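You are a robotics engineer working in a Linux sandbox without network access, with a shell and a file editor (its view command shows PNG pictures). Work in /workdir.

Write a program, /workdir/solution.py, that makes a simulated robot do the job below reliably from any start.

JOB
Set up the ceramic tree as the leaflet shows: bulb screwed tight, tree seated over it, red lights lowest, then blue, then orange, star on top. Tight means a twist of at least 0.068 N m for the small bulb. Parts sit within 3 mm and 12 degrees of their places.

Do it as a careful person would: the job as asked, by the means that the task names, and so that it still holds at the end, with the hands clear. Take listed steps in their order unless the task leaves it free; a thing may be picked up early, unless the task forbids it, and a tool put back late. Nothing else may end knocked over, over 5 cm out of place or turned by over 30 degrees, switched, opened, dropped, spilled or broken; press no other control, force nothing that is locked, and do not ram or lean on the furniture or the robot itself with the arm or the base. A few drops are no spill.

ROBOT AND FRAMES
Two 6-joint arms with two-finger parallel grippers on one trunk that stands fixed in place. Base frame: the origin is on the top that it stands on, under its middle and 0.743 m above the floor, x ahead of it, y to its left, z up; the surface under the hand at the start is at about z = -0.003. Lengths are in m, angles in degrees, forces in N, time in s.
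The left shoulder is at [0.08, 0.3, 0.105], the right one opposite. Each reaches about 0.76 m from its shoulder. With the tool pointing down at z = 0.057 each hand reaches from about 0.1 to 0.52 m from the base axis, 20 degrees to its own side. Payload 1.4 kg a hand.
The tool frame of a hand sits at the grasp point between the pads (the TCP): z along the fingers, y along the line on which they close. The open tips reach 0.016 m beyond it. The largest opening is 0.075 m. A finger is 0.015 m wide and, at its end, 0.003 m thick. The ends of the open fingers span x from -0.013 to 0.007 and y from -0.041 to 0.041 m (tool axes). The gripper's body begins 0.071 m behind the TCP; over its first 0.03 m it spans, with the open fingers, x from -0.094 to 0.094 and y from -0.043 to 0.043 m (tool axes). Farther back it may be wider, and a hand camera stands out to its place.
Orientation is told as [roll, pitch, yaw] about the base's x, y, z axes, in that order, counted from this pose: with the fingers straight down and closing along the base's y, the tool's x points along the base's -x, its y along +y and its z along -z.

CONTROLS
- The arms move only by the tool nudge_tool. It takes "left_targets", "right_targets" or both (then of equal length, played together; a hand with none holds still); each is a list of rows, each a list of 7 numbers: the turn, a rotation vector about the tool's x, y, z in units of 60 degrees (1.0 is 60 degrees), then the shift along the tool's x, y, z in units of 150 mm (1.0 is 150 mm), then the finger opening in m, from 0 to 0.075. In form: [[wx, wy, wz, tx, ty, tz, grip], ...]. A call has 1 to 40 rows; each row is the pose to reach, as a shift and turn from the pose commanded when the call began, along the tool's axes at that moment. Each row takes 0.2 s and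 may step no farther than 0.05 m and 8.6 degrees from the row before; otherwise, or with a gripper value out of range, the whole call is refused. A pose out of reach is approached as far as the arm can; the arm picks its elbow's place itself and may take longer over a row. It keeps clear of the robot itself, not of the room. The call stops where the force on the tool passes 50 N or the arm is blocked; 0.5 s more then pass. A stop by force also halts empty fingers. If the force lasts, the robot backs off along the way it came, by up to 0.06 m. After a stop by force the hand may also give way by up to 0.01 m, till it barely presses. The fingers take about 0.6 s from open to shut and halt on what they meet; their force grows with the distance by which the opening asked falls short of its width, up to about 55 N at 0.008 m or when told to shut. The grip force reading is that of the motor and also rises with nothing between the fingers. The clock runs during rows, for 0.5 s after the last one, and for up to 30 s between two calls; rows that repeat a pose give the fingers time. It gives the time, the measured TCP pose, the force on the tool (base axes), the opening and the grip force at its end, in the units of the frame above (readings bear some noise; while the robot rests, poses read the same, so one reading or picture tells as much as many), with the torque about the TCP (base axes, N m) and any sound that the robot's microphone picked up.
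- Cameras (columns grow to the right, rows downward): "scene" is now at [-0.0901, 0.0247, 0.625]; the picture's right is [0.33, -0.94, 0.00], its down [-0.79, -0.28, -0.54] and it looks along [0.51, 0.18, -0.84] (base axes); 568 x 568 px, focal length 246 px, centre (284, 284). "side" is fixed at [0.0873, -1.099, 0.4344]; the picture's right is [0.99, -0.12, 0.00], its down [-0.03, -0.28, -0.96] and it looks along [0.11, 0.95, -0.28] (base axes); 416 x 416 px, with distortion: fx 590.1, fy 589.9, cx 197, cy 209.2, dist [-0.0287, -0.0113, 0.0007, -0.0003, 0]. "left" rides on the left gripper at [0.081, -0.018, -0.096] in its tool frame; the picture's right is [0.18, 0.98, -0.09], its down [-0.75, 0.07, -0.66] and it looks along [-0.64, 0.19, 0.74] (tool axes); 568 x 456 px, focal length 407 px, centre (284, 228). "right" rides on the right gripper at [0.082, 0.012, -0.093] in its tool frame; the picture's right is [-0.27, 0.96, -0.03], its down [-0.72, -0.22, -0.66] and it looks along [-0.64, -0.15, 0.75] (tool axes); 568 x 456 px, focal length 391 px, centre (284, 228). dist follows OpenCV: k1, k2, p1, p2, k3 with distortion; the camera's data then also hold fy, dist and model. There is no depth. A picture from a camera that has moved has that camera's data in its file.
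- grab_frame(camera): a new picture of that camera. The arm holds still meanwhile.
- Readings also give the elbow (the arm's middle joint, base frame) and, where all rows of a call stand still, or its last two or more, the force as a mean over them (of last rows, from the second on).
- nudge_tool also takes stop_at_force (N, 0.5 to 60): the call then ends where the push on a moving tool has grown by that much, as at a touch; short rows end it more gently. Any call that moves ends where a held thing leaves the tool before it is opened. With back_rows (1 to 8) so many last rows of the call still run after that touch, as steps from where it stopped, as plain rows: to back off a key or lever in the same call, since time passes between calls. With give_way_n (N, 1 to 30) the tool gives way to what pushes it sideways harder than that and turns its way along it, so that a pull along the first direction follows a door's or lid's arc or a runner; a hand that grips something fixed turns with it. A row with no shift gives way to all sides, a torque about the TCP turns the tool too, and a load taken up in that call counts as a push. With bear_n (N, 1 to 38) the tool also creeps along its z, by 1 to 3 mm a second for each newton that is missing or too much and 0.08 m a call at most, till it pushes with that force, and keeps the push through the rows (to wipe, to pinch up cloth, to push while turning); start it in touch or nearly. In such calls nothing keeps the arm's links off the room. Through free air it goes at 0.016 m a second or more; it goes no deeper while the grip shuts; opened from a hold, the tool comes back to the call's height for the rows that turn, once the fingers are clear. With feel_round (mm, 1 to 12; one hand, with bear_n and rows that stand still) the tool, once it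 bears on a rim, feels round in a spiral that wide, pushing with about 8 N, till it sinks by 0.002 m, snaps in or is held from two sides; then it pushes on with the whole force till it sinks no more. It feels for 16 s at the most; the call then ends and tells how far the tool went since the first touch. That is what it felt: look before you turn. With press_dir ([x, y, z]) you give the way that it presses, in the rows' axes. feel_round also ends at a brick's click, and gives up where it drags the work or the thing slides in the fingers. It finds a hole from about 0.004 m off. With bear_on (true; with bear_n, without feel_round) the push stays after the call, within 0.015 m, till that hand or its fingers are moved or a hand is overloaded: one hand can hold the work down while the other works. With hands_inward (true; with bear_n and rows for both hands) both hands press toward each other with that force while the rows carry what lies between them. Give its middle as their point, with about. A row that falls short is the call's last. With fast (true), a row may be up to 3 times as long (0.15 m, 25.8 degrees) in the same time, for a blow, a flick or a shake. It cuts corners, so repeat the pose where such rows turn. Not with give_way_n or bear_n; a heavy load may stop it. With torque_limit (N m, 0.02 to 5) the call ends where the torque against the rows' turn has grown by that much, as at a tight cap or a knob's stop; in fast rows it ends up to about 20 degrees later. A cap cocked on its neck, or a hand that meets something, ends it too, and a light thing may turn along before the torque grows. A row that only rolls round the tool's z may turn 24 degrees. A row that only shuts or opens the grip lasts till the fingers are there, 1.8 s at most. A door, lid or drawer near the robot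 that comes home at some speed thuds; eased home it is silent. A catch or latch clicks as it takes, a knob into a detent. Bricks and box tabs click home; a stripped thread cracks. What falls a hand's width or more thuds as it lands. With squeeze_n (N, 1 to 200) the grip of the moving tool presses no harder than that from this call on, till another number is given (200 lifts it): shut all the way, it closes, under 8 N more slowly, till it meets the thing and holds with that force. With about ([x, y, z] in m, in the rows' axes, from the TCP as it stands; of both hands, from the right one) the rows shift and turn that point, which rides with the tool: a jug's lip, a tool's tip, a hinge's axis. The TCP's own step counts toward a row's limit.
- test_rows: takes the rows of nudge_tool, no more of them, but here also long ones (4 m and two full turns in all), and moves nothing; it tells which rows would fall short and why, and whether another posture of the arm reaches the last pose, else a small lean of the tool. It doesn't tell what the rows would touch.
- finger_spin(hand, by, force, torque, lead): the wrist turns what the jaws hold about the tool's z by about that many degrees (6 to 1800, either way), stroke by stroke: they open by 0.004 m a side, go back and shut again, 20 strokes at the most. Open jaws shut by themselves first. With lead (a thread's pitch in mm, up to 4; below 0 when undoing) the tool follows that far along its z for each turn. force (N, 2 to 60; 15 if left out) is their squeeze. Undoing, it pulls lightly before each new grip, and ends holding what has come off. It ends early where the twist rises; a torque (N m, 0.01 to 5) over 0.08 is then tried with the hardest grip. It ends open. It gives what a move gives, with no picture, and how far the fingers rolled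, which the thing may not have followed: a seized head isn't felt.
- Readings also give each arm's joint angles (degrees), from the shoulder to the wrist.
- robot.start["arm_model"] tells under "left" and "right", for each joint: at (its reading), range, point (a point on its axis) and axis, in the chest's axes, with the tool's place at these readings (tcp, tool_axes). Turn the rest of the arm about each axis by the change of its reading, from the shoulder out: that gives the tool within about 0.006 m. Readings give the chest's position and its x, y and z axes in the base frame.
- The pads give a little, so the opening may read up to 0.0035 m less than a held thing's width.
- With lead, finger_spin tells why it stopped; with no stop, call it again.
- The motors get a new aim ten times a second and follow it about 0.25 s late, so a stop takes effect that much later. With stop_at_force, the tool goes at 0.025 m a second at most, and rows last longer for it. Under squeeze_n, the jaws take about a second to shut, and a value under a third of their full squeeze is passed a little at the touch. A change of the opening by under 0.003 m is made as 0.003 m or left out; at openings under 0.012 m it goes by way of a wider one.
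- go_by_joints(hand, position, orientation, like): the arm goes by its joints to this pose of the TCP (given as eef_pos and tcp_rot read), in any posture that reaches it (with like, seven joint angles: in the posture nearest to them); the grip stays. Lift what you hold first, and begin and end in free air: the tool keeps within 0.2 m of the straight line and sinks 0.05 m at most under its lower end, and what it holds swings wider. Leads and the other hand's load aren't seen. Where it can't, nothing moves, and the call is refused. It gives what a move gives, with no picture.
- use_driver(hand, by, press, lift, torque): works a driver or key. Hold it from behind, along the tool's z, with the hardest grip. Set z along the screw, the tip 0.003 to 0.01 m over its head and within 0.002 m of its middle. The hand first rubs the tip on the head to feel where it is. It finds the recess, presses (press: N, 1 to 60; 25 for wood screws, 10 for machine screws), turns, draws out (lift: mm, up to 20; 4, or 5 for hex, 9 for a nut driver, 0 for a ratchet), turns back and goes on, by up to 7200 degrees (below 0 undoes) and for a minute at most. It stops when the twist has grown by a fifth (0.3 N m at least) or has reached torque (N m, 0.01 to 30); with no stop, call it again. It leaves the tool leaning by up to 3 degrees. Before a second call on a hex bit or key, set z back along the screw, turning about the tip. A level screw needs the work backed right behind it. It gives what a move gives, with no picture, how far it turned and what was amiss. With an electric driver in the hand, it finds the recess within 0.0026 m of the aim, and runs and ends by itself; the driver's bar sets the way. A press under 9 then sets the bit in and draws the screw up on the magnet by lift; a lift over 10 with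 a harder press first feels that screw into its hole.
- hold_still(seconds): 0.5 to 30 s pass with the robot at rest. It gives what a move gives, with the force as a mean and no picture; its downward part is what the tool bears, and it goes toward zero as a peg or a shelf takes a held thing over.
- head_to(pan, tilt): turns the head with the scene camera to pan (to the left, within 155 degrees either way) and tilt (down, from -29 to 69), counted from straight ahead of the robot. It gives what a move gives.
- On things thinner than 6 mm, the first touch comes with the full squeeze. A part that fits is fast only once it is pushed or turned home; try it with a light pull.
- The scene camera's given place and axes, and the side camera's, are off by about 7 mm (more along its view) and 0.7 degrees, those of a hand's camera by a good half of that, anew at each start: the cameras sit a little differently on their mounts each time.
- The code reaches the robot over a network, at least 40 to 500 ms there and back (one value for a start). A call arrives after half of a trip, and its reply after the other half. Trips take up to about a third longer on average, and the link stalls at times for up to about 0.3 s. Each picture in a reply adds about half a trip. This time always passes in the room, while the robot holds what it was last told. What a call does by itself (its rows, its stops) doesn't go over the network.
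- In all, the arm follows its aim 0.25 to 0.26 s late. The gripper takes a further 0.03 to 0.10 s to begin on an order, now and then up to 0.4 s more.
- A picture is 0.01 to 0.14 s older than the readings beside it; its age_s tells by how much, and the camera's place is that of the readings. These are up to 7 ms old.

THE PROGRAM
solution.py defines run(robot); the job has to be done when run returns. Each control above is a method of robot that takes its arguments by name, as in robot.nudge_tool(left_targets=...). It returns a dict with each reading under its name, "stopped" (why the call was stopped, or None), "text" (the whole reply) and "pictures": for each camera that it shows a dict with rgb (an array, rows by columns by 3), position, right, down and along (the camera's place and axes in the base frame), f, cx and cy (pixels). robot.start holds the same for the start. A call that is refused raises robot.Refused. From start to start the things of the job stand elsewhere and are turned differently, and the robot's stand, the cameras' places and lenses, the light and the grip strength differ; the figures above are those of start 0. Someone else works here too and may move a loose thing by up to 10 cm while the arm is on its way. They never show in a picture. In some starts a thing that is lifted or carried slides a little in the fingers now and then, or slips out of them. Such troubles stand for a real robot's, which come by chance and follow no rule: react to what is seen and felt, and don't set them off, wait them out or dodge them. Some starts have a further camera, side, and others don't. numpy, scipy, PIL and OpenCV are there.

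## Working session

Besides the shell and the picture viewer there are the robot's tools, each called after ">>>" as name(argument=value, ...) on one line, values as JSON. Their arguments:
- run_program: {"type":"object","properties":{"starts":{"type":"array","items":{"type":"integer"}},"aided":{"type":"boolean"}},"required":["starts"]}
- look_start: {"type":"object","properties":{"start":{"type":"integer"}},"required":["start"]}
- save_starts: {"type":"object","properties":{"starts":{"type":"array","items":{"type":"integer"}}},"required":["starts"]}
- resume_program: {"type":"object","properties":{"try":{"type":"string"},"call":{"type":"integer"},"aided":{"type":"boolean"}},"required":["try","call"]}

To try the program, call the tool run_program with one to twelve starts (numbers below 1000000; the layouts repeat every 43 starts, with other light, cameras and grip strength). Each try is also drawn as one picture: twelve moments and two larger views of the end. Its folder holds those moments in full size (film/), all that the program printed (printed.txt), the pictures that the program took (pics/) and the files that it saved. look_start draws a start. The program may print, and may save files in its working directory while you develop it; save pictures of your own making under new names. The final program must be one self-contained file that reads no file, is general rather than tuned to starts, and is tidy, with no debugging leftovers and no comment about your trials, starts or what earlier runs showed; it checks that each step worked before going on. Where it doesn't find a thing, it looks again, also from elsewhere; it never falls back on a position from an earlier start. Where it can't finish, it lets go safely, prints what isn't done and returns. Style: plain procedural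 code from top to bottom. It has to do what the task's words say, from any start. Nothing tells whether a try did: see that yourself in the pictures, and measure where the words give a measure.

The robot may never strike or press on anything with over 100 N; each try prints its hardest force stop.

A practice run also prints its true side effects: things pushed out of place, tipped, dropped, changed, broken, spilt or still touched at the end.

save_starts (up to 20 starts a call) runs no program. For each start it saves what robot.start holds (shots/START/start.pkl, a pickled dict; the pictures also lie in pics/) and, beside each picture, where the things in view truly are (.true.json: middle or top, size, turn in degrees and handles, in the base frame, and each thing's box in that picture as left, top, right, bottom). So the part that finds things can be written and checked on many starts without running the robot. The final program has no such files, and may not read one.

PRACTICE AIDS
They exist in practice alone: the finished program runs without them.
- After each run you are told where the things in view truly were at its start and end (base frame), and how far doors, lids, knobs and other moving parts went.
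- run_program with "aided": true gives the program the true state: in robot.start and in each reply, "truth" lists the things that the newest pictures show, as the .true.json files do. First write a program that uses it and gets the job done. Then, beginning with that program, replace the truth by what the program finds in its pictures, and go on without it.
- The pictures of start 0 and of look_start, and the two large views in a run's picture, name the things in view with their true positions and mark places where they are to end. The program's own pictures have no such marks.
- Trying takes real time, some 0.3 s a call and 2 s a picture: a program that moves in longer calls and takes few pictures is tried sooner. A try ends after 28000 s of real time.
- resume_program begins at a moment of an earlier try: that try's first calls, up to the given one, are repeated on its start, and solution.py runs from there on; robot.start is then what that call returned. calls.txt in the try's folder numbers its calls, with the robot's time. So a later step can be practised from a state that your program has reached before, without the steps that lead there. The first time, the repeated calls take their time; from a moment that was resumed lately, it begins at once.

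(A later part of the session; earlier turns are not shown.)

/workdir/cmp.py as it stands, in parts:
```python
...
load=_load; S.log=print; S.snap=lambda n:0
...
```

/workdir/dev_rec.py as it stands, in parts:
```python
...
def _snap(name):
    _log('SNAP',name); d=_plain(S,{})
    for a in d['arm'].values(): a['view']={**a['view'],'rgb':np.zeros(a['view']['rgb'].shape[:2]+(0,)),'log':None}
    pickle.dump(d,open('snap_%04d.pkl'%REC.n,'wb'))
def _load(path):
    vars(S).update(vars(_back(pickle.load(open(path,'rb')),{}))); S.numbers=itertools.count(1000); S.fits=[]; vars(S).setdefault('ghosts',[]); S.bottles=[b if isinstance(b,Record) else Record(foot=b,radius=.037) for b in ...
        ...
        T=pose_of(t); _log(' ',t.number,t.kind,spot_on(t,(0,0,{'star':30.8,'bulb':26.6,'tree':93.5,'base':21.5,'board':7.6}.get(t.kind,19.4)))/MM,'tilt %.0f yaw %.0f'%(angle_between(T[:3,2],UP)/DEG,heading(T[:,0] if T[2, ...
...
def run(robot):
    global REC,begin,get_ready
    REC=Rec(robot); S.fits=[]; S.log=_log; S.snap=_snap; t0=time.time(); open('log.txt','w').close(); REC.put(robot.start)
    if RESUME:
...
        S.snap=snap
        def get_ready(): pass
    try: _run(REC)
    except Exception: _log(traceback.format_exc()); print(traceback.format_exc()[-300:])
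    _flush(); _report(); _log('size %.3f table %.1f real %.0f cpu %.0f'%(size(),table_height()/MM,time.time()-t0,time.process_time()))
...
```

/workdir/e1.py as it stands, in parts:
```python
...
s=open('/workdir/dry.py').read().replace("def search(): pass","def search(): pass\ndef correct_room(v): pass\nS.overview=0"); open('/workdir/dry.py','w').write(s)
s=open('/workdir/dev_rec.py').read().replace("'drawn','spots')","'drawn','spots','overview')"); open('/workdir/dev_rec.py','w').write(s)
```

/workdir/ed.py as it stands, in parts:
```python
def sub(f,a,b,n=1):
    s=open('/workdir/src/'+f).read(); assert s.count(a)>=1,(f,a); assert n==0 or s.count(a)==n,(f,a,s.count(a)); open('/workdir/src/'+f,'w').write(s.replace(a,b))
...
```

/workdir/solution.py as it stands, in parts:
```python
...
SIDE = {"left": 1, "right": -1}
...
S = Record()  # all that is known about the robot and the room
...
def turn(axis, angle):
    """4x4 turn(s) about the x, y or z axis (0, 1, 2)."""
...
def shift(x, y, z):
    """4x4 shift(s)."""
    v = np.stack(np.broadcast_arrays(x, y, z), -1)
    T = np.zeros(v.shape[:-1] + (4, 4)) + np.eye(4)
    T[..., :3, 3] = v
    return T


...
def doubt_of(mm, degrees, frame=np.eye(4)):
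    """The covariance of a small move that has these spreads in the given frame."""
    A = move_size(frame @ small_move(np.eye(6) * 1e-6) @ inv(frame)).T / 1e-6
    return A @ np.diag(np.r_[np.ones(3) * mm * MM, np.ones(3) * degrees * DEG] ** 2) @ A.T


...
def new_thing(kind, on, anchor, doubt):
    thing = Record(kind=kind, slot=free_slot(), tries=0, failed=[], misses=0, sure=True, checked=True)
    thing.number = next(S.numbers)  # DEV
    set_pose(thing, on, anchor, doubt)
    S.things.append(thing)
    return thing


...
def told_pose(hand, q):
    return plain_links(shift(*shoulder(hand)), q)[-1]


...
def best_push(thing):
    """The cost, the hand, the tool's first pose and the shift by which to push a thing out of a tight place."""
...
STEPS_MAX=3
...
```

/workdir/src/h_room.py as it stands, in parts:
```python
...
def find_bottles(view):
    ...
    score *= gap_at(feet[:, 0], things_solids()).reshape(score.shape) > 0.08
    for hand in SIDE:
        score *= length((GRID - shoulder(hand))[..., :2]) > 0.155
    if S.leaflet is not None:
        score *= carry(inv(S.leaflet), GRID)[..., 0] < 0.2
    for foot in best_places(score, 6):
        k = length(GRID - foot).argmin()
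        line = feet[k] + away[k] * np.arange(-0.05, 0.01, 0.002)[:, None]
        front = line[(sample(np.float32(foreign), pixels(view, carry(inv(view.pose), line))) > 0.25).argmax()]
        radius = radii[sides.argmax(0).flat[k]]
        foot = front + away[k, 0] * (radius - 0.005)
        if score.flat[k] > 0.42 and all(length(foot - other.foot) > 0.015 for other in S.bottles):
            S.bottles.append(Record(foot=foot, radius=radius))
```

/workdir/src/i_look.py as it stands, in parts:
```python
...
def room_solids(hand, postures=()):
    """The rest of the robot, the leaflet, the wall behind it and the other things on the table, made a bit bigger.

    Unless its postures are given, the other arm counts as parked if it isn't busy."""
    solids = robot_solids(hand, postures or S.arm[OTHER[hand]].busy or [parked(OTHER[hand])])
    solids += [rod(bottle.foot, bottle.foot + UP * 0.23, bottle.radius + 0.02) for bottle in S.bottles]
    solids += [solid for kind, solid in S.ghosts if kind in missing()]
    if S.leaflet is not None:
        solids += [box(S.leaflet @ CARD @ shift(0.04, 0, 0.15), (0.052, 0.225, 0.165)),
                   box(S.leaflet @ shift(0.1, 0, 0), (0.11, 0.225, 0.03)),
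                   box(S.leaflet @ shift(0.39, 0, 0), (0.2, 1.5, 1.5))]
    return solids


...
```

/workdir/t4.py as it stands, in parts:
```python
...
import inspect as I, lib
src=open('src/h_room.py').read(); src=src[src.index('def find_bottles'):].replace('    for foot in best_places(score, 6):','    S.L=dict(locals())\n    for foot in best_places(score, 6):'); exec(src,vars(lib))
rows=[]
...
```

View /workdir/view/a.png

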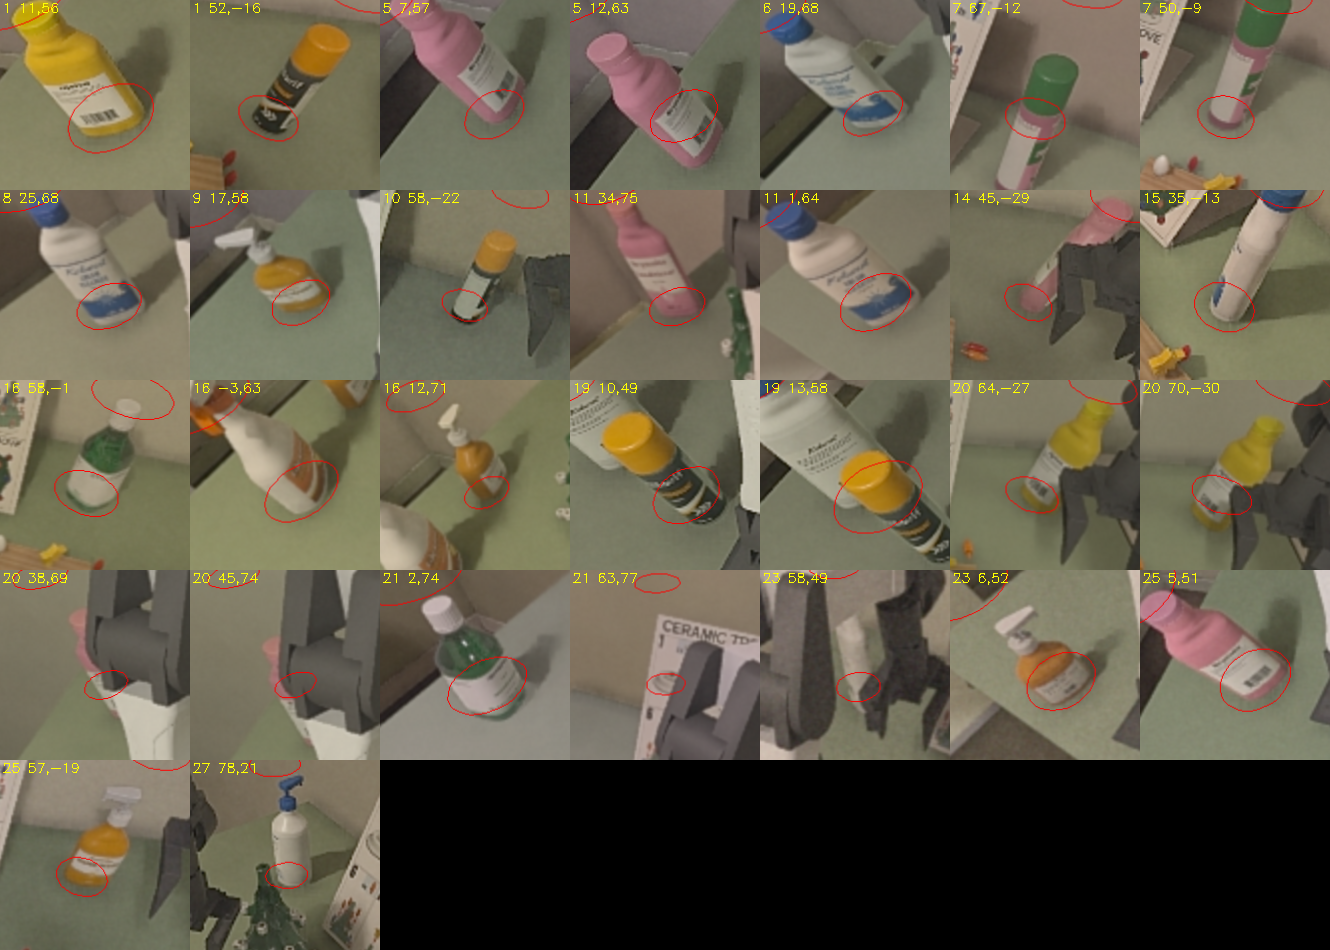

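```bash
cd /workdir && python - <<'EOF'
from ed import *
sub('h_room.py','line))) > 0.5).argmax()]','line))) > 0.25).argmax()]')
sub('h_room.py','front + away[k, 0] * radius','front + away[k, 0] * (radius - 0.005)')
sub('i_look.py','bottle.radius + 0.018','bottle.radius + 0.02')
s=open('dev_rec.py').read()
s=s.replace("""    if RESUME:
        def begin(r): _load(RESUME); S.robot=r; REC.n=int(RESUME[-8:-4]); S.reply=r.start
""","""    if RESUME:
        def off(p): _load(p); return sum(np.abs(told_pose(h,S.arm[h].joints)[:3,3]-robot.start[h+'_eef_pos']).sum() for h in SIDE)
        path=min(RESUME,key=off)
        def begin(r): _load(path); S.robot=r; REC.n=int(path[-8:-4]); S.reply=r.start
        def snap(name,left=[STEPS_MAX]):
            _snap(name); left[0]-=1
            if left[0]<0: raise SystemError('enough')
        S.snap=snap
""").replace("RESUME=None","RESUME=None; STEPS_MAX=999").replace('+.018','+.02')
open('dev_rec.py','w').write(s)
EOF
cat > mk.sh <<'EOF'
#!/bin/bash
# mk.sh [max steps, snapshot paths...] : dev build
cd /workdir; cat src/*.py dev_rec.py > solution.py
if [ -n "$1" ]; then echo "STEPS_MAX=$1" >> solution.py; shift; echo "RESUME=[$(for p in "$@"; do echo -n "'/workdir/$p',"; done)]" >> solution.py; fi
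[ -f dev_extra.py ] && cat dev_extra.py >> solution.py
python -c "import solution"
EOF
./mk.sh 3 runs/021_start7/snap_0431.pkl runs/021_start21/snap_1147.pkl; export OMP_NUM_THREADS=1 OPENBLAS_NUM_THREADS=1; (python dry.py 7 | tail -3 &  cat > t13.py <<'EOF'
from rp import *
load('runs/021_start7/snap_0431.pkl')
T=shift(.381,-.043,.0061)@turn(2,np.arctan2(.018,.005))@turn(1,np.pi/2)
t=new_thing('red',None,T,doubt_of(1,1)); t0=time.time()
print(best_push(t),time.time()-t0)
EOF
python t13.py; wait)
```

```text
best push 38.35963077797251
(np.float64(38.35963077797251), 'right', array([[-0.17, -0.98,  0.03,  0.38],
       [-0.97,  0.17,  0.17, -0.05],
       [-0.17,  0.  , -0.98,  0.02],
       [ 0.  ,  0.  ,  0.  ,  1.  ]]), array([0.02, 0.06, 0.  ])) 4.401899337768555
7 cpu 34 things 14 moves buL0 trL0 reL1 reR1 reL1 reL1 blL1 blL1 blL1 blR1 orL3 | nowatch 0 | Not done: 3 x orange not in place, 1 x star not in place
```

```bash
cd /workdir && ls && cat mk.sh && wc -l src/*.py && tail -40 solution.py
```

```text
P.json
armfit.py
armfit2.py
ba.pkl
ba.py
cal.pkl
cal1.py
cal1.txt
cmp.py
cr.py
crop.py
dev_collect.py
dev_fine.py
dev_rec.py
dev_shapes.py
dry.py
dv.py
e1.py
ed.py
ekf_test.py
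fake.py
feas.py
fingerfit.py
fit_all.py
hist.py
lg.sh
lib.py
lib0.py
log.pkl
mk.sh
mont.py
pics
plot.py
probe.pkl
rp.py
runs
scene_test.py
scratch
shots
show_fits.py
solution.py
src
src_016
src_018
src_020
src_021
start0
stats.py
t.py
t1.py
t10.py
t11.py
t12.py
t13.py
t14.py
t2.py
t3.py
t4.py
t5.py
t6.py
t7.py
t8.py
t9.py
tr.sh
tt.py
view
why.py
why2.py
#!/bin/bash
# mk.sh [max steps, snapshot paths...] : dev build
cd /workdir; cat src/*.py dev_rec.py > solution.py
if [ -n "$1" ]; then echo "STEPS_MAX=$1" >> solution.py; shift; echo "RESUME=[$(for p in "$@"; do echo -n "'/workdir/$p',"; done)]" >> solution.py; fi
[ -f dev_extra.py ] && cat dev_extra.py >> solution.py
python -c "import solution"
    33 src/a_head.py
   136 src/b_kin.py
    92 src/c_shapes.py
   187 src/d_plan.py
   193 src/e_edges.py
   371 src/f_world.py
   129 src/g_move.py
   167 src/h_room.py
   209 src/i_look.py
   256 src/j_find.py
   231 src/k_grasp.py
   390 src/l_skills.py
   222 src/z_run.py
  2616 total
    if _LAST:
        v,n=_LAST.pop(); k=1.5; im=np.ascontiguousarray((255*(v.rgb[...,::-1]/255)**0.75).astype(np.uint8)); o=cv2.resize(im,None,fx=k,fy=k,interpolation=cv2.INTER_CUBIC)
        for f in getattr(v,'drawn',{}).values():
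            if f is not None:
                for u,h in zip((pixels(v,carry(f.pose,f.edges.points))+.5)*k-.5,f.hit): cv2.circle(o,tuple((np.clip(u,-99,2000)*16).astype(int).tolist()),12,(0,255,0) if h else (255,0,255),-1,cv2.LINE_AA,4)
        if v.camera=='scene':
            for b in S.bottles: cv2.polylines(o,[(pixels(v,carry(inv(v.pose),lathe([(b.radius+.02,z)],b.foot)))*k).astype(np.int32) for z in (0,.23)],True,(0,0,255),1)
            if S.leaflet is not None: cv2.polylines(o,[(pixels(v,carry(inv(v.pose)@S.leaflet,LEAFLET[0].corners))*k).astype(np.int32)],True,(255,255,0))
        if S.at_work and S.at_work[1] in S.things: t=S.at_work[1]; open('at.txt','a').write('%d %d %d\n'%(n,*np.clip(pixels(v,point_of(inv(v.pose),spot_on(t,(0,0,MIDDLE[t.kind]*.6)))),0,568)))
        cv2.putText(o,'%d %s'%(n,v.camera),(3,18),0,0.7,(0,255,255),2); cv2.imwrite('v%03d.jpg'%n,o,[1,88])
    S.fits=[]
def take_picture(camera):
    _flush(); v=_take(camera); v.drawn={}; _LAST.append((v,REC.pics)); return v
_track=track
def track(view,thing,*a,**k):
    r=_track(view,thing,*a,**k); d=getattr(view,'drawn',{}); old=d.get(thing.number)
    if thing.fit is not None and (old is None or thing.fit.share>old.share): d[thing.number]=thing.fit
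    return r
def _report():
    for t in S.things:
        T=pose_of(t); _log(' ',t.number,t.kind,spot_on(t,(0,0,{'star':30.8,'bulb':26.6,'tree':93.5,'base':21.5,'board':7.6}.get(t.kind,19.4)))/MM,'tilt %.0f yaw %.0f'%(angle_between(T[:3,2],UP)/DEG,heading(T[:,0] if T[2,2]>.7 else T[:,2])/DEG))
_run=run; _begin=begin; RESUME=None; STEPS_MAX=999
def run(robot):
    global REC,begin,get_ready
    REC=Rec(robot); S.fits=[]; S.log=_log; S.snap=_snap; t0=time.time(); open('log.txt','w').close(); REC.put(robot.start)
    if RESUME:
        def off(p): _load(p); return sum(np.abs(told_pose(h,S.arm[h].joints)[:3,3]-robot.start[h+'_eef_pos']).sum() for h in SIDE)
        path=min(RESUME,key=off)
        def begin(r): _load(path); S.robot=r; REC.n=int(path[-8:-4]); S.reply=r.start
        def snap(name,left=[STEPS_MAX]):
            _snap(name); left[0]-=1
            if left[0]<0: raise SystemError('enough')
        S.snap=snap
        def get_ready(): pass
    try: _run(REC)
    except Exception: _log(traceback.format_exc()); print(traceback.format_exc()[-300:])
    _flush(); _report(); _log('size %.3f table %.1f real %.0f cpu %.0f'%(size(),table_height()/MM,time.time()-t0,time.process_time()))
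U6=np.array([MM]*3+[DEG]*3)
STEPS_MAX=3
RESUME=['/workdir/runs/021_start7/snap_0431.pkl','/workdir/runs/021_start21/snap_1147.pkl',]
```

>>> resume_program(try="021_start7", call=431)

```text
start 7: the program ran to its end; ended at 888 s after 91 calls; force stops 0; side effects: none; picture: runs/022_start7/film.png
truly, at the start (base frame, m): tree base middle [0.361, 0.168, 0.019], turned 125.0 degrees; ceramic tree middle [0.308, 0.36, 0.089], turned -103.0 degrees; peg light middle [0.209, -0.051, 0.022], turned -126.0 degrees; peg light middle [0.249, -0.062, 0.022], turned 66.0 degrees; peg light middle [0.384, -0.049, 0.017], turned 49.0 degrees; peg light middle [0.219, -0.012, 0.022], turned 76.0 degrees; peg light middle [0.234, -0.134, 0.017], turned -19.0 degrees; peg light middle [0.229, 0.028, 0.022], turned 93.0 degrees; peg light middle [0.221, 0.065, 0.017], turned 137.0 degrees; peg light middle [0.281, -0.152, 0.017], turned -4.0 degrees; peg light middle [0.323, -0.17, 0.004], turned 164.0 degrees; star middle [0.337, -0.084, 0.033], turned -62.0 degrees; small bulb middle [0.357, -0.004, 0.028], turned 152.0 degrees; tree leaflet middle [0.61, 0.206, 0.13], turned -110.0 degrees; air freshener can middle [0.501, -0.089, 0.106], turned -10.0 degrees; peg board middle [0.274, -0.047, 0.006], turned -104.0 degrees
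truly, at the end (base frame, m): tree base middle [0.361, 0.168, 0.019], turned 125.0 degrees; ceramic tree middle [0.36, 0.167, 0.118], turned -144.0 degrees; peg light middle [0.371, 0.236, 0.054], turned -18.0 degrees; peg light middle [0.429, 0.157, 0.054], turned 34.0 degrees; peg light middle [0.171, -0.395, 0.004], turned 56.0 degrees; peg light middle [0.292, 0.178, 0.054], turned 178.0 degrees; peg light middle [0.219, -0.012, 0.022], turned 76.0 degrees; peg light middle [0.304, 0.044, 0.017], turned -174.0 degrees; peg light middle [0.234, -0.134, 0.017], turned -19.0 degrees; peg light middle [0.229, 0.027, 0.022], turned 93.0 degrees; peg light middle [0.366, -0.113, 0.017], turned 168.0 degrees; peg light middle [0.221, 0.065, 0.017], turned 137.0 degrees; peg light middle [0.281, -0.152, 0.017], turned -4.0 degrees; peg light middle [0.323, -0.17, 0.004], turned 164.0 degrees; star middle [0.337, -0.084, 0.033], turned -62.0 degrees; small bulb middle [0.361, 0.168, 0.054], turned 51.0 degrees
truly, parts that move: yellow box lid flap turns from 90 (shut) to 0 (open) degrees: 0 at the start, 0 to 0 on the way, 0 at the end
Mishap: the right arm was stopped on its way
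.py", line 2698, in run
    try: _run(REC)
         ~~~~^^^^^
  File "solution.py", line 2605, in run
    S.snap("next")  # DEV
    ~~~~~~^^^^^^^^
  File "solution.py", line 2695, in snap
    if left[0]<0: raise SystemError('enough')
                  ^^^^^^^^^^^^^^^^^^^^^^^^^^^
SystemError: enough
```

```bash
cd /workdir && cat runs/022_start7/log.txt | cut -c1-220 | head -220
```

```text
431 0s p0 SNAP next
437 707s p2 pull [-2.3,0.0,-0.3,-1.3,-1.3,-1.0]
441 715s p3 found red 1006 4.6 [True, True, None] [381.0,-43.1,3.4] tilt 90
441 715s p3 best push 38.2
441 715s p3 push red 1006 right [15.4,55.9,0.0]
460 767s p6 lost red 1006
460 767s p6 SNAP next
468 787s p9 found red 1018 3.95 [True, True, None] [399.1,26.2,3.4] tilt 90
468 787s p9 move red 1018 right None cost 11.5 lean -180
483 821s p13 take red 1018 miss [1.6,2.2,-0.3,-0.5,0.4,-0.5]
484 823s p13   width 37.4 38.2 force 16.3
494 840s p17   bring red 8 [1.6,0.2,0.6] slip [-0.8,0.1,3.2,-1.5,-0.8,0.2] [0.0,1.3,0.7] 
496 841s p18   bring red 1.5 [0.0,0.9,1.6] slip [-2.1,-1.1,3.2,-1.2,-0.8,-1.2] [0.1,0.9,2.3] 
501 847s p20 put red [-1.7,-0.2,0.2,0.3,1.2,0.5]
501 847s p20 SNAP next
501 847s p20 move red 1018 right None cost 10.4 lean -180
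515 876s p24 take red 1018 miss [1.5,1.1,-0.2,0.4,-0.1,0.6]
516 879s p24   width 37.4 38.2 force 16.6
520 886s p25 !! nudge_tool stopped in row 10 (right hand): the held thing left the tool; the commanded pose is now the measured one right joints allow a turn about the tool's z of: [30.0, -60.0]|stopped in row 10 (right 
522 888s p25 TROUBLE the right arm was stopped on its way
522 888s p25 SNAP next
522 888s p25 Traceback (most recent call last):
  File "solution.py", line 2698, in run
    try: _run(REC)
         ~~~~^^^^^
  File "solution.py", line 2605, in run
    S.snap("next")  # DEV
    ~~~~~~^^^^^^^^
  File "solution.py", line 2695, in snap
    if left[0]<0: raise SystemError('enough')
                  ^^^^^^^^^^^^^^^^^^^^^^^^^^^
SystemError: enough

522 888s p25   0 base [360.8,170.3,18.4] tilt 0 yaw 35
522 888s p25   1 tree [360.6,169.6,118.0] tilt 0 yaw -54
522 888s p25   2 board [273.2,-46.7,4.9] tilt 0 yaw -104
522 888s p25   4 red [291.6,180.7,53.2] tilt 1 yaw 89
522 888s p25   6 red [371.0,239.1,53.3] tilt 2 yaw 102
522 888s p25   7 red [430.5,159.5,53.2] tilt 3 yaw -33
522 888s p25   8 blue [228.4,28.8,20.5] tilt 0 yaw 0
522 888s p25   9 blue [218.3,-11.2,20.3] tilt 0 yaw 0
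522 888s p25   10 blue [304.0,44.9,15.4] tilt 1 yaw -0
522 888s p25   12 orange [220.1,66.3,15.7] tilt 1 yaw 0
522 888s p25   26 bulb [360.9,170.4,52.4] tilt 0 yaw 36
522 888s p25   27 star [337.0,-83.8,31.5] tilt 1 yaw 118
522 888s p25   30 blue [233.4,-133.0,15.4] tilt 0 yaw 0
522 888s p25   31 orange [322.4,-169.8,3.2] tilt 91 yaw -105
522 888s p25   32 orange [280.5,-151.3,15.4] tilt 0 yaw 0
522 888s p25   33 orange [365.7,-112.7,15.4] tilt 0 yaw -0
522 888s p25   1018 red [185.4,-379.0,30.8] tilt 90 yaw -55
522 888s p25 size 0.986 table -2.8 real 199 cpu 46
```

```bash
cd /workdir && cat src/a_head.py src/b_kin.py src/c_shapes.py src/d_plan.py
```

```text
"""Sets up the ceramic tree: bulb, tree, red, blue and orange lights, star."""
import contextlib
import functools
import itertools

import cv2
import numpy as np
from scipy import ndimage
from scipy.optimize import linear_sum_assignment
from scipy.spatial import ConvexHull
from scipy.spatial.transform import Rotation

MM = 0.001
DEG = np.pi / 180
UP = np.array([0.0, 0.0, 1.0])
SIDE = {"left": 1, "right": -1}
OTHER = {"left": "right", "right": "left"}


class Record:
    """Some named values."""

    def __init__(self, **values):
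        vars(self).update(values)


class Trouble(Exception):
    """A step did not go as planned."""


S = Record()  # all that is known about the robot and the room


# ---------------------------------------------------------------- geometry

def unit(v):
    return np.asarray(v) / (np.linalg.norm(v, axis=-1, keepdims=True) + 1e-12)


def wrap(angle, period=2 * np.pi):
    return (angle + period / 2) % period - period / 2


def turn(axis, angle):
    """4x4 turn(s) about the x, y or z axis (0, 1, 2)."""
    angle = np.asarray(angle, float)
    T = np.zeros(angle.shape + (4, 4))
    i, j = (axis + 1) % 3, (axis + 2) % 3
    T[..., axis, axis] = T[..., 3, 3] = 1
    T[..., i, i] = T[..., j, j] = np.cos(angle)
    T[..., j, i] = np.sin(angle)
    T[..., i, j] = -T[..., j, i]
    return T


def shift(x, y, z):
    """4x4 shift(s)."""
    v = np.stack(np.broadcast_arrays(x, y, z), -1)
    T = np.zeros(v.shape[:-1] + (4, 4)) + np.eye(4)
    T[..., :3, 3] = v
    return T


def small_move(v):
    """4x4 move(s) from a shift and a rotation vector."""
    v = np.asarray(v, float)
    T = shift(v[..., 0], v[..., 1], v[..., 2])
    T[..., :3, :3] = Rotation.from_rotvec(v[..., 3:6]).as_matrix()
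    return T


def move_size(T):
    """The shift and rotation vector of 4x4 move(s)."""
    return np.concatenate([T[..., :3, 3], Rotation.from_matrix(T[..., :3, :3]).as_rotvec()], -1)


inv = np.linalg.inv


def carry(T, points):
    """Points (n, 3) carried by move(s) T."""
    return np.asarray(points, float) @ np.swapaxes(T[..., :3, :3], -1, -2) + T[..., None, :3, 3]


def scaled(T, factor):
    """The move(s) T with the shift made longer by a factor."""
    return shift(*np.moveaxis(T[..., :3, 3] * (np.asarray(factor)[..., None] - 1), -1, 0)) @ T


def point_of(T, point):
    return carry(T, [point])[..., 0, :]


def heading(v):
    return np.arctan2(v[..., 1], v[..., 0])


def length(v):
    return np.linalg.norm(v, axis=-1)


def angle_between(a, b):
    return np.arccos(np.clip((unit(a) * unit(b)).sum(-1), -1, 1))


def doubt_of(mm, degrees, frame=np.eye(4)):
    """The covariance of a small move that has these spreads in the given frame."""
    A = move_size(frame @ small_move(np.eye(6) * 1e-6) @ inv(frame)).T / 1e-6
    return A @ np.diag(np.r_[np.ones(3) * mm * MM, np.ones(3) * degrees * DEG] ** 2) @ A.T


# ---------------------------------------------------------------- the arms
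# Joint angles are kept in radians, with the same signs for both arms.

TOOL = shift(0.044, 0, 0.1663)  # from the wrist's centre to the TCP
LOWEST = np.array([-145, -88, 2, -88, -84, -118]) * DEG
HIGHEST = np.array([145, 118, 175, 88, 84, 118]) * DEG


def shoulder(hand):
    return np.array([0.06, 0.3 * SIDE[hand], 0.105])


def plain_links(foot, q):
    """The frames of the six links and of the TCP, for a faultless arm whose shoulder has the frame foot."""
    frames = [foot @ turn(2, q[..., 0])]
    steps = [((0.02, 0, 0), 1), ((0, 0, 0.264), 1), ((-0.06, 0, 0.245), 1), ((0, 0, 0.074), 0), ((0, 0, 0), 2)]
    for j, (offset, axis) in enumerate(steps):
        frames.append(frames[-1] @ shift(*offset) @ turn(axis, q[..., j + 1]))
    return frames + [frames[-1] @ TOOL]


def plain_joints(foot, T):
    """The joint angles that put a faultless arm's TCP at pose(s) T; NaN where it is out of reach."""
    T = inv(foot) @ T
    wrist = (T @ inv(TOOL))[..., :3, 3]
    yaw = heading(wrist)
    M = turn(2, -yaw) @ T
    lean = -np.arcsin(np.clip(M[..., 1, 2], -1, 1))
    roll = np.arctan2(M[..., 1, 0], M[..., 1, 1])
    pitch = np.arctan2(M[..., 0, 2], M[..., 2, 2]) % (2 * np.pi)
    x = np.hypot(wrist[..., 0], wrist[..., 1]) - 0.02 - 0.074 * np.sin(pitch)
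    z = wrist[..., 2] - 0.074 * np.cos(pitch)
    upper, fore = 0.264, np.hypot(0.06, 0.245)
    c = (x * x + z * z - upper ** 2 - fore ** 2) / (2 * upper * fore)
    bend = np.arccos(np.where(np.abs(c) <= 1, c, np.nan))
    lift = np.arctan2(x, z) - np.arctan2(fore * np.sin(bend), upper + fore * np.cos(bend))
    elbow = bend + np.arctan2(0.06, 0.245)
    return np.stack([yaw, lift, elbow, pitch - lift - elbow, lean, roll], -1)


def levers(q):
    """How far the TCP sinks for a radian of each joint."""
    fore, pitch = q[..., 1] + q[..., 2], q[..., 1] + q[..., 2] + q[..., 3]
    x, y, z = np.moveaxis((turn(0, q[..., 4]) @ turn(2, q[..., 5]) @ TOOL)[..., :3, 3], -1, 0)
    wrist = x * np.cos(pitch) + (0.074 + z) * np.sin(pitch)
    elbow = wrist + 0.245 * np.sin(fore) - 0.06 * np.cos(fore)
    roll = -TOOL[0, 3] * np.sin(q[..., 5]) * np.sin(pitch) - x * np.sin(q[..., 4]) * np.cos(pitch)
    return np.stack([0 * x, elbow + 0.264 * np.sin(q[..., 1]), elbow, wrist, -y * np.cos(pitch), roll], -1)


def joint_loads(q, weight=0.0):
    """The torque on each joint, in N m, from the arm's own weight and from one that it holds."""
    fore, pitch = q[..., 1] + q[..., 2], q[..., 1] + q[..., 2] + q[..., 3]
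    wrist = (1.0 + 0.67 * np.cos(q[..., 4])) * np.sin(pitch) - 0.23 * np.cos(pitch)
    elbow = wrist + 4.7 * np.sin(fore) - 1.4 * np.cos(fore)
    lift, lean = elbow + 8.25 * np.sin(q[..., 1]), 0.67 * np.sin(q[..., 4]) * np.cos(pitch)
    return np.stack([0 * lift, lift, elbow, wrist, lean, 0 * lift], -1) + (weight * levers(q) if weight else 0)


# ---------------------------------------------------------------- shapes
# Each thing is a set of convex parts, in mm from its foot. The set's true size is measured as one factor.

def lathe(profile, at=(0, 0, 0), count=32):
    a = np.arange(count) * 2 * np.pi / count
    return np.concatenate([np.c_[r * np.cos(a), r * np.sin(a), np.full(count, z)] for r, z in profile]) + at


def oblong(half_x, half_y, z, count=1):
    t, one = np.linspace(-1, 1, count, endpoint=False), np.ones(count)
    return np.c_[half_x * np.r_[t, one, -t, -one], half_y * np.r_[-one, t, one, -t], np.full(4 * count, z)]


def part(corners, colour, weight=1.0, reverse=0.0, solid=True):
    """weight: how much its edges count; reverse: how much they count with any other kind of contrast."""
    corners = np.asarray(corners, float) * MM
    middle = (corners.min(0) + corners.max(0)) / 2
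    planes = np.unique(ConvexHull(corners).equations.round(7), axis=0) if solid else None
    return Record(corners=corners, colour=colour, weight=weight, reverse=reverse, planes=planes,
                           middle=middle, radius=length(corners - middle).max())


def round_about(radius, z, first):
    return [(radius * np.cos(a), radius * np.sin(a), z) for a in (first + 90 * np.arange(4)) * DEG]


LIGHTS = ("red", "blue", "orange")
ORDER = ("bulb", "tree") + LIGHTS + ("star",)
CUPS = {"red": round_about(71.3, 19.7, 45), "blue": round_about(57.4, 64.7, 0), "orange": round_about(42.3, 109.9, 45)}
BRANCHES = [(0, 50, 66, 33), (45, 94, 53, 22), (90, 136, 38, 14), (134, 163, 24, 10)]  # two heights, two radii
BOARD = np.array([87.9, 94.9, 15.2])  # half its width and depth, and its height
HOLES = [((i - 1.5) * 41.9, (j - 1.5) * 41.9, BOARD[2]) for i in range(4) for j in range(3)]
STAR_HOLE, BULB_HOLE = (21, 73, BOARD[2]), (-63, 73, BOARD[2])
STEM = [(1.1, 0), (1.95, 0.9), (2.35, 2.2), (2.35, 11.3)]
HEAD = [(5.7, 11.3), (6.2, 17), (6.2, 22), (5.7, 27), (4.5, 32), (2.85, 36), (1.2, 38.8)]
THREAD = [(1.6, 0), (5.95, 4.2), (5.95, 14.6)]
GLASS = [(6, 14.6), (10.9, 28), (11.1, 33), (10.1, 39), (8.45, 45), (5.95, 50), (3.85, 53.3)]
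MIDDLE = {"tree": 90, "base": 20, "board": 8, "star": 38.5, "bulb": 32, **dict.fromkeys(LIGHTS, 22)}
GIRTH = {"tree": 10.4, "star": 5.8, "bulb": 11.1, **dict.fromkeys(LIGHTS, 6.2)}  # half its width where it is held


def tree_shape():
    parts = []
    for cup in sum(CUPS.values(), []):
        parts += [part(lathe([(7.8, -12.2), (7.8, 0)], cup), "white", reverse=0.4),
                  part(lathe([(3.75, 0)], cup), "dark", 0.6, solid=False)]
    parts += [part(lathe([(10.4, 163.3), (10.4, 187)]), "green", 0.7, reverse=0.3),
              part(lathe([(3.85, 187)]), "dark", 0.4, solid=False)]
    return parts + [part(lathe([(r0 - 3, z0 + 1), (r1 - 1.5, z1)], count=12), "green", 0)
                    for z0, z1, r0, r1 in BRANCHES]


def base_shape():
    return [part(lathe([(61.2, 5.9), (61.2, 7.5), (57.6, 13)], count=64), "white", 0.6, reverse=0.2),
            part(lathe([(51.5, 16), (46, 29.5)], count=64), "white", reverse=0.2),
            part(np.r_[oblong(22, 22, 34.7), oblong(19, 19, 38.9)], "crease", 0.5, reverse=0.15),
            part(lathe([(10.4, 38.9), (10.4, 43)]), "brass"), part(lathe([(7.6, 43)]), "dark", 0.3, solid=False)]


def board_shape():
    slab = part(np.r_[oblong(*BOARD[:2], 0, 7), oblong(*BOARD, 7)], "wood")
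    return [slab] + [part(lathe([(2.8, 0)], hole, 16), "dark", solid=False) for hole in HOLES]


def star_shape():
    parts = [part(lathe(STEM), "yellow"), part(lathe([(5.5, 11.3), (5.5, 30)]), "yellow")]
    for point in np.arange(5) * 72:
        corners = [(23.2, point), (10.2, point + 36), (10.2, point - 36), (9.2, point + 180)]
        parts.append(part([(r * np.sin(a * DEG), y, 38.5 + r * np.cos(a * DEG))
                           for r, a in corners for y in (-5.8, 5.8)], "yellow"))
    return parts


def hand_shape(opening):
    """The fingers and the gripper's body in the tool's frame."""
    tip = [(7, 0, 16), (-4.7, 0, 16), (7, 2.9, 16.6), (-4.7, 2.5, 16.6)]
    knee = [(7.2, 0.75, -10.5), (-28.3, 0.75, -10.5), (7, 7.7, -10.5), (-28.3, 6.4, -10.5)]
    root = [(7.3, 3.55, -52), (7.1, 25, -52), (-56.8, 3.15, -40), (-56.8, 18, -40)]
    rail = [(x, y, z) for x, z in [(9, -66), (-94, -66), (-94, -50)] for y in (3, 25)]
    parts = [part(np.r_[oblong(50, 43, -62), oblong(50, 43, -85)] + (-43, 0, 0), "dark", 0)]
    for side in (1, -1):
        for corners, weight in [(tip + knee, 1), (knee + root, 0.3), (root + rail, 0)]:
            parts.append(part((np.array(corners) + (0, opening / 2 / MM, 0)) * (1, side, 1), "dark", weight))
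    return parts


SHAPES = {"tree": tree_shape(), "base": base_shape(), "board": board_shape(), "star": star_shape(),
          "bulb": [part(lathe(THREAD), "brass", 0.7, reverse=0.7), part(lathe(GLASS), "white", reverse=1)],
          **{colour: [part(lathe(profile), colour, reverse=0.6) for profile in (STEM, HEAD)] for colour in LIGHTS}}

# ---------------------------------------------------------------- keeping clear
# The arm is a set of balls; the room is a list of rods, boxes and upright cones.

def row_of_balls(a, b, radius, count):
    return np.c_[np.linspace(a, b, count), np.full(count, radius)]


def wrapped(balls):
    """One convex shape round some balls."""
    return [part(np.concatenate([lathe([(0, -r), (r, -r / 2), (r, r / 2), (0, r)], at, 6) for *at, r in balls / MM]),
                 "dark", 0)]


ARM_BALLS = {
    1: row_of_balls((0, 0, 0.11), (0, 0, 0.264), 0.052, 4),
    2: np.r_[row_of_balls((-0.06, 0, 0.05), (-0.06, 0, 0.2), 0.04, 5), [(-0.06, 0, 0.245, 0.05)]],
    3: np.array([(0, 0, 0.035, 0.04), (-0.065, 0, 0.074, 0.046), (-0.05, 0, 0.04, 0.036)]),
    5: np.r_[row_of_balls((0, 0, -0.005), (0, 0, 0.065), 0.039, 4), [(-0.035, 0, 0.068, 0.027)],
             [(x, y, 0.094, 0.022) for x in (-0.039, -0.013, 0.013, 0.039) for y in (-0.03, 0, 0.03)]],
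}
ARM_SHAPES = {k: wrapped(balls) for k, balls in ARM_BALLS.items()}
# One finger as balls in mm: x, distance from the pad, z, radius.
FINGER_BALLS = MM * np.array([
    (5, 1.5, 14, 2.2), (1.5, 1.5, 14, 2.2), (-2, 1.5, 14, 2.2), (4.5, 2, 9, 2.8), (-1, 2, 9, 2.8), (-6.5, 2, 9, 2.8),
    (4, 2.7, 3, 3.5), (-4, 2.7, 3, 3.5), (-11, 2.7, 3, 3.5), (3, 3.7, -4, 4.7), (-7, 3.7, -4, 4.7),
    (-16, 3.7, -4, 4.7), (2, 5, -13, 6.5), (-10, 5, -13, 6.5), (-22, 5, -13, 6.5), (1, 7, -24, 9),
    (-15, 7, -24, 9), (-30, 7, -24, 9), (-2, 9.5, -38, 12), (-24, 9.5, -38, 12), (-44, 9.5, -38, 12),
    (-4, 12, -55, 16), (-32, 12, -55, 16), (-62, 12, -53, 17), (-84, 12, -59, 18)])


def camera_balls(hand):
    case = point_of(mount_of(hand), (0, 0, -0.015))
    return np.r_[row_of_balls((0, case[1] / 3, -0.12), case, 0.015, 5)[:-1], [(*case, 0.027)]]


def hand_balls(hand, opening):
    """Balls for the fingers, the camera and its stalk, in the tool's frame."""
    finger = FINGER_BALLS + (0, opening / 2, 0, 0)
    balls = np.r_[finger, finger * (1, -1, 1, 1), camera_balls(hand)]
    balls[:, 3] += 0.02 * length(balls[:, [0, 2]] - (0, 0.014))  # the farther from the tips, the less exactly it goes
    return balls


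def robot_balls(hand, q, opening, load=None):
    """Centres (..., n, 3) and radii of the balls of an arm and of what it holds."""
    frames = links(hand, q)
    groups = [(frames[k], balls) for k, balls in ARM_BALLS.items()] + [(frames[6], hand_balls(hand, opening))]
    if load is not None:
        groups.append((frames[6], load))
    return (np.concatenate([carry(T, balls[:, :3]) for T, balls in groups], -2),
            np.concatenate([balls[:, 3] for _, balls in groups]))


def rod(a, b, radius):
    a, b = np.asarray(a, float), np.asarray(b, float)
    return "rod", (a + b) / 2, np.linalg.norm(b - a) / 2 + radius, (a, b, radius)


def box(T, half):
    return "box", T[:3, 3], np.linalg.norm(half), (inv(T), np.asarray(half, float))


def cone(foot, height, r_low, r_high):
    return "cone", foot + UP * height / 2, np.hypot(height / 2, max(r_low, r_high)), (foot, height, r_low, r_high)


def distance_to(solid, p):
    kind, _, _, size = solid
    if kind == "rod":
        a, b, radius = size
        t = np.clip((p - a) @ (b - a) / ((b - a) @ (b - a) + 1e-12), 0, 1)
        return np.linalg.norm(p - a - t[:, None] * (b - a), axis=1) - radius
    if kind == "box":
        out = np.abs(carry(size[0], p)) - size[1]
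        return np.linalg.norm(np.maximum(out, 0), axis=1) + np.minimum(out.max(1), 0)
    foot, height, r_low, r_high = size
    r, z = np.hypot(p[:, 0] - foot[0], p[:, 1] - foot[1]) - r_low, p[:, 2] - foot[2]
    dr = r_high - r_low
    t = np.clip((r * dr + z * height) / (dr * dr + height * height), 0, 1)
    side = np.hypot(r - t * dr, z - t * height)
    top, bottom = np.hypot(np.maximum(r - dr, 0), z - height), np.hypot(np.maximum(r, 0), z)
    inside = (z > 0) & (z < height) & (r < dr * z / height)
    return np.minimum(side, np.minimum(top, bottom)) * np.where(inside, -1, 1)


def gap_at(points, solids):
    return np.min([distance_to(solid, np.atleast_2d(points)) for solid in solids], axis=0)


def clearance(hand, q, solids, opening, load=None, tip_slack=0.0, far=0.03):
    """The least gap (up to far) between the arm at each posture and the solids or the table.

    tip_slack is added to the gap between the fingertips and the table."""
    centres, radii = robot_balls(hand, np.atleast_2d(q), opening, load)
    count = len(centres)
    p, r = centres.reshape(-1, 3), np.tile(radii, count)
    gap = p[:, 2] - table_height() - r
    gap = np.minimum(gap + np.where((r < 0.004) & (gap > 0), tip_slack, 0), far)
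    for solid in solids:
        middle, reach = solid[1], solid[2] + far
        near = np.flatnonzero(np.abs(p[:, 2] - middle[2]) < reach + r)
        near = near[((p[near] - middle) ** 2).sum(1) < (reach + r[near]) ** 2]
        if len(near):
            gap[near] = np.minimum(gap[near], distance_to(solid, p[near]) - r[near])
    own = len(ARM_BALLS[1]) + len(ARM_BALLS[2]) + len(ARM_BALLS[3])
    upper_arm = centres[:, :1] + (centres[:, 1:2] - centres[:, :1]) * np.arange(-2, 3)[:, None]
    trunk = np.concatenate([upper_arm, np.broadcast_to(shoulder(hand) - UP * 0.065, (count, 1, 3))], 1)
    between = (length(centres[:, own:, None] - trunk[:, None]) - ([0.057] + [0.052] * 5)).min(2) - radii[own:]
    return np.minimum(gap.reshape(count, -1).min(1), between.min(1))


def parked(hand):
    return np.array([25 * SIDE[hand], -40, 100, 50, 0, 0]) * DEG


def robot_solids(hand, postures):
    """The parts of the robot that this arm has to keep clear of, with the other arm in these postures."""
    other = OTHER[hand]
    solids = [cone(-0.02 * UP, 0.125, 0.064, 0.058), rod((0.012, 0, 0.07), (-0.14, 0, 0.62), 0.042),
              rod((-0.11, 0, 0.62), (-0.11, 0, 0.66), 0.09), cone(shoulder(other) * (1, 1, 0), 0.1, 0.046, 0.05)]
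    solids += [box(shift(0.06, shoulder(side)[1], 0), (0.045, 0.109, 0.033)) for side in SIDE]
    for q in postures:
        frames = links(other, q)
        for k, a, b, radius in [(1, (0, 0, 0), (0, 0, 0.264), 0.065), (2, (-0.05, 0, 0.03), (-0.06, 0, 0.245), 0.06),
                                (3, (-0.06, 0, 0.07), (0, 0, 0.06), 0.06), (5, (0, 0, 0), (0, 0, 0.1), 0.085),
                                (6, (0, -0.035, -0.005), (0, 0.035, -0.005), 0.04),
                                (6, (0, 0, -0.115), (0.09, 0, -0.11), 0.05)]:
            solids.append(rod(point_of(frames[k], a), point_of(frames[k], b), radius))
        for tree in set(riders(other)) & set(all_of("tree")):
            solids.append(rod(*carry(frames[6] @ inv(hold_on(tree)), [(0, 0, 0.02), (0, 0, 0.07)]), 0.085))
    return solids


REACH = np.array([0.45, 0.45, 0.4, 0.27, 0.2, 0.14])  # how far the hand goes for a radian of each joint


def between_postures(a, b, step):
    count = int(np.ceil(np.linalg.norm((b - a) * REACH) / step)) + 1
    return np.linspace(a, b, max(count, 2))


def effort(a, b):
    return length((a - b) * (REACH + 0.15))


def find_way(hand, start, goal, solids, opening, load=None, margin=0.016):
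    """A list of postures from start to goal along which the arm keeps clear; ways grow from both ends till they meet."""
    ends = clearance(hand, np.array([start, goal]), solids, opening, load)

    def is_free(a, b):
        for step in (0.06, 0.012):
            q = between_postures(a, b, step)
            need = np.full(len(q), margin)
            for end, gap in zip((start, goal), ends):
                need = np.minimum(need, gap - 0.002 + 0.15 * length((q - end) * REACH))
            if (clearance(hand, q, solids, opening, load) < need).any():
                return False
        return True

    def extend(ways, via):
        for way in ways[:1] + sorted(ways[1:], key=lambda way: effort(way[-1], via))[:2]:
            if is_free(way[-1], via):
                ways.append(way + [via])
                return ways[-1]

    def shortened(way):
        skip = next((k for k in range(len(way) - 1, 1, -1) if is_free(way[0], way[k])), 1)
        return way[:1] + shortened(way[skip:]) if way else []

    if is_free(start, goal):
        return [start, goal]
    from_start, from_goal = [[start]], [[goal]]
    for spread in (0.12, 0.25, 0.45, 0.7) * 3:
        share = S.random.uniform(-0.2, 1.2, (150, 1)) + S.random.normal(0, spread / 2, (150, 6))
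        vias = start + np.clip(share, 0, 1) * (goal - start) + S.random.normal(0, spread * 0.5, (150, 6))
        vias[:, 1:3] -= S.random.uniform(0, spread * 1.5, (150, 2))
        vias = vias[joint_room(hand, vias) > 2 * DEG]
        vias = vias[clearance(hand, vias, solids, opening, load) > margin + 0.006] if len(vias) else vias
        for via in sorted(vias[:30], key=lambda via: effort(start, via) + effort(via, goal)):
            there, back = extend(from_start, via), extend(from_goal, via)
            if there and back:
                return shortened(there + back[-2::-1])
    if margin > 0.01:
        return find_way(hand, start, goal, solids, opening, load, 0.007)
    raise Trouble("no free way for the %s arm" % hand)
```

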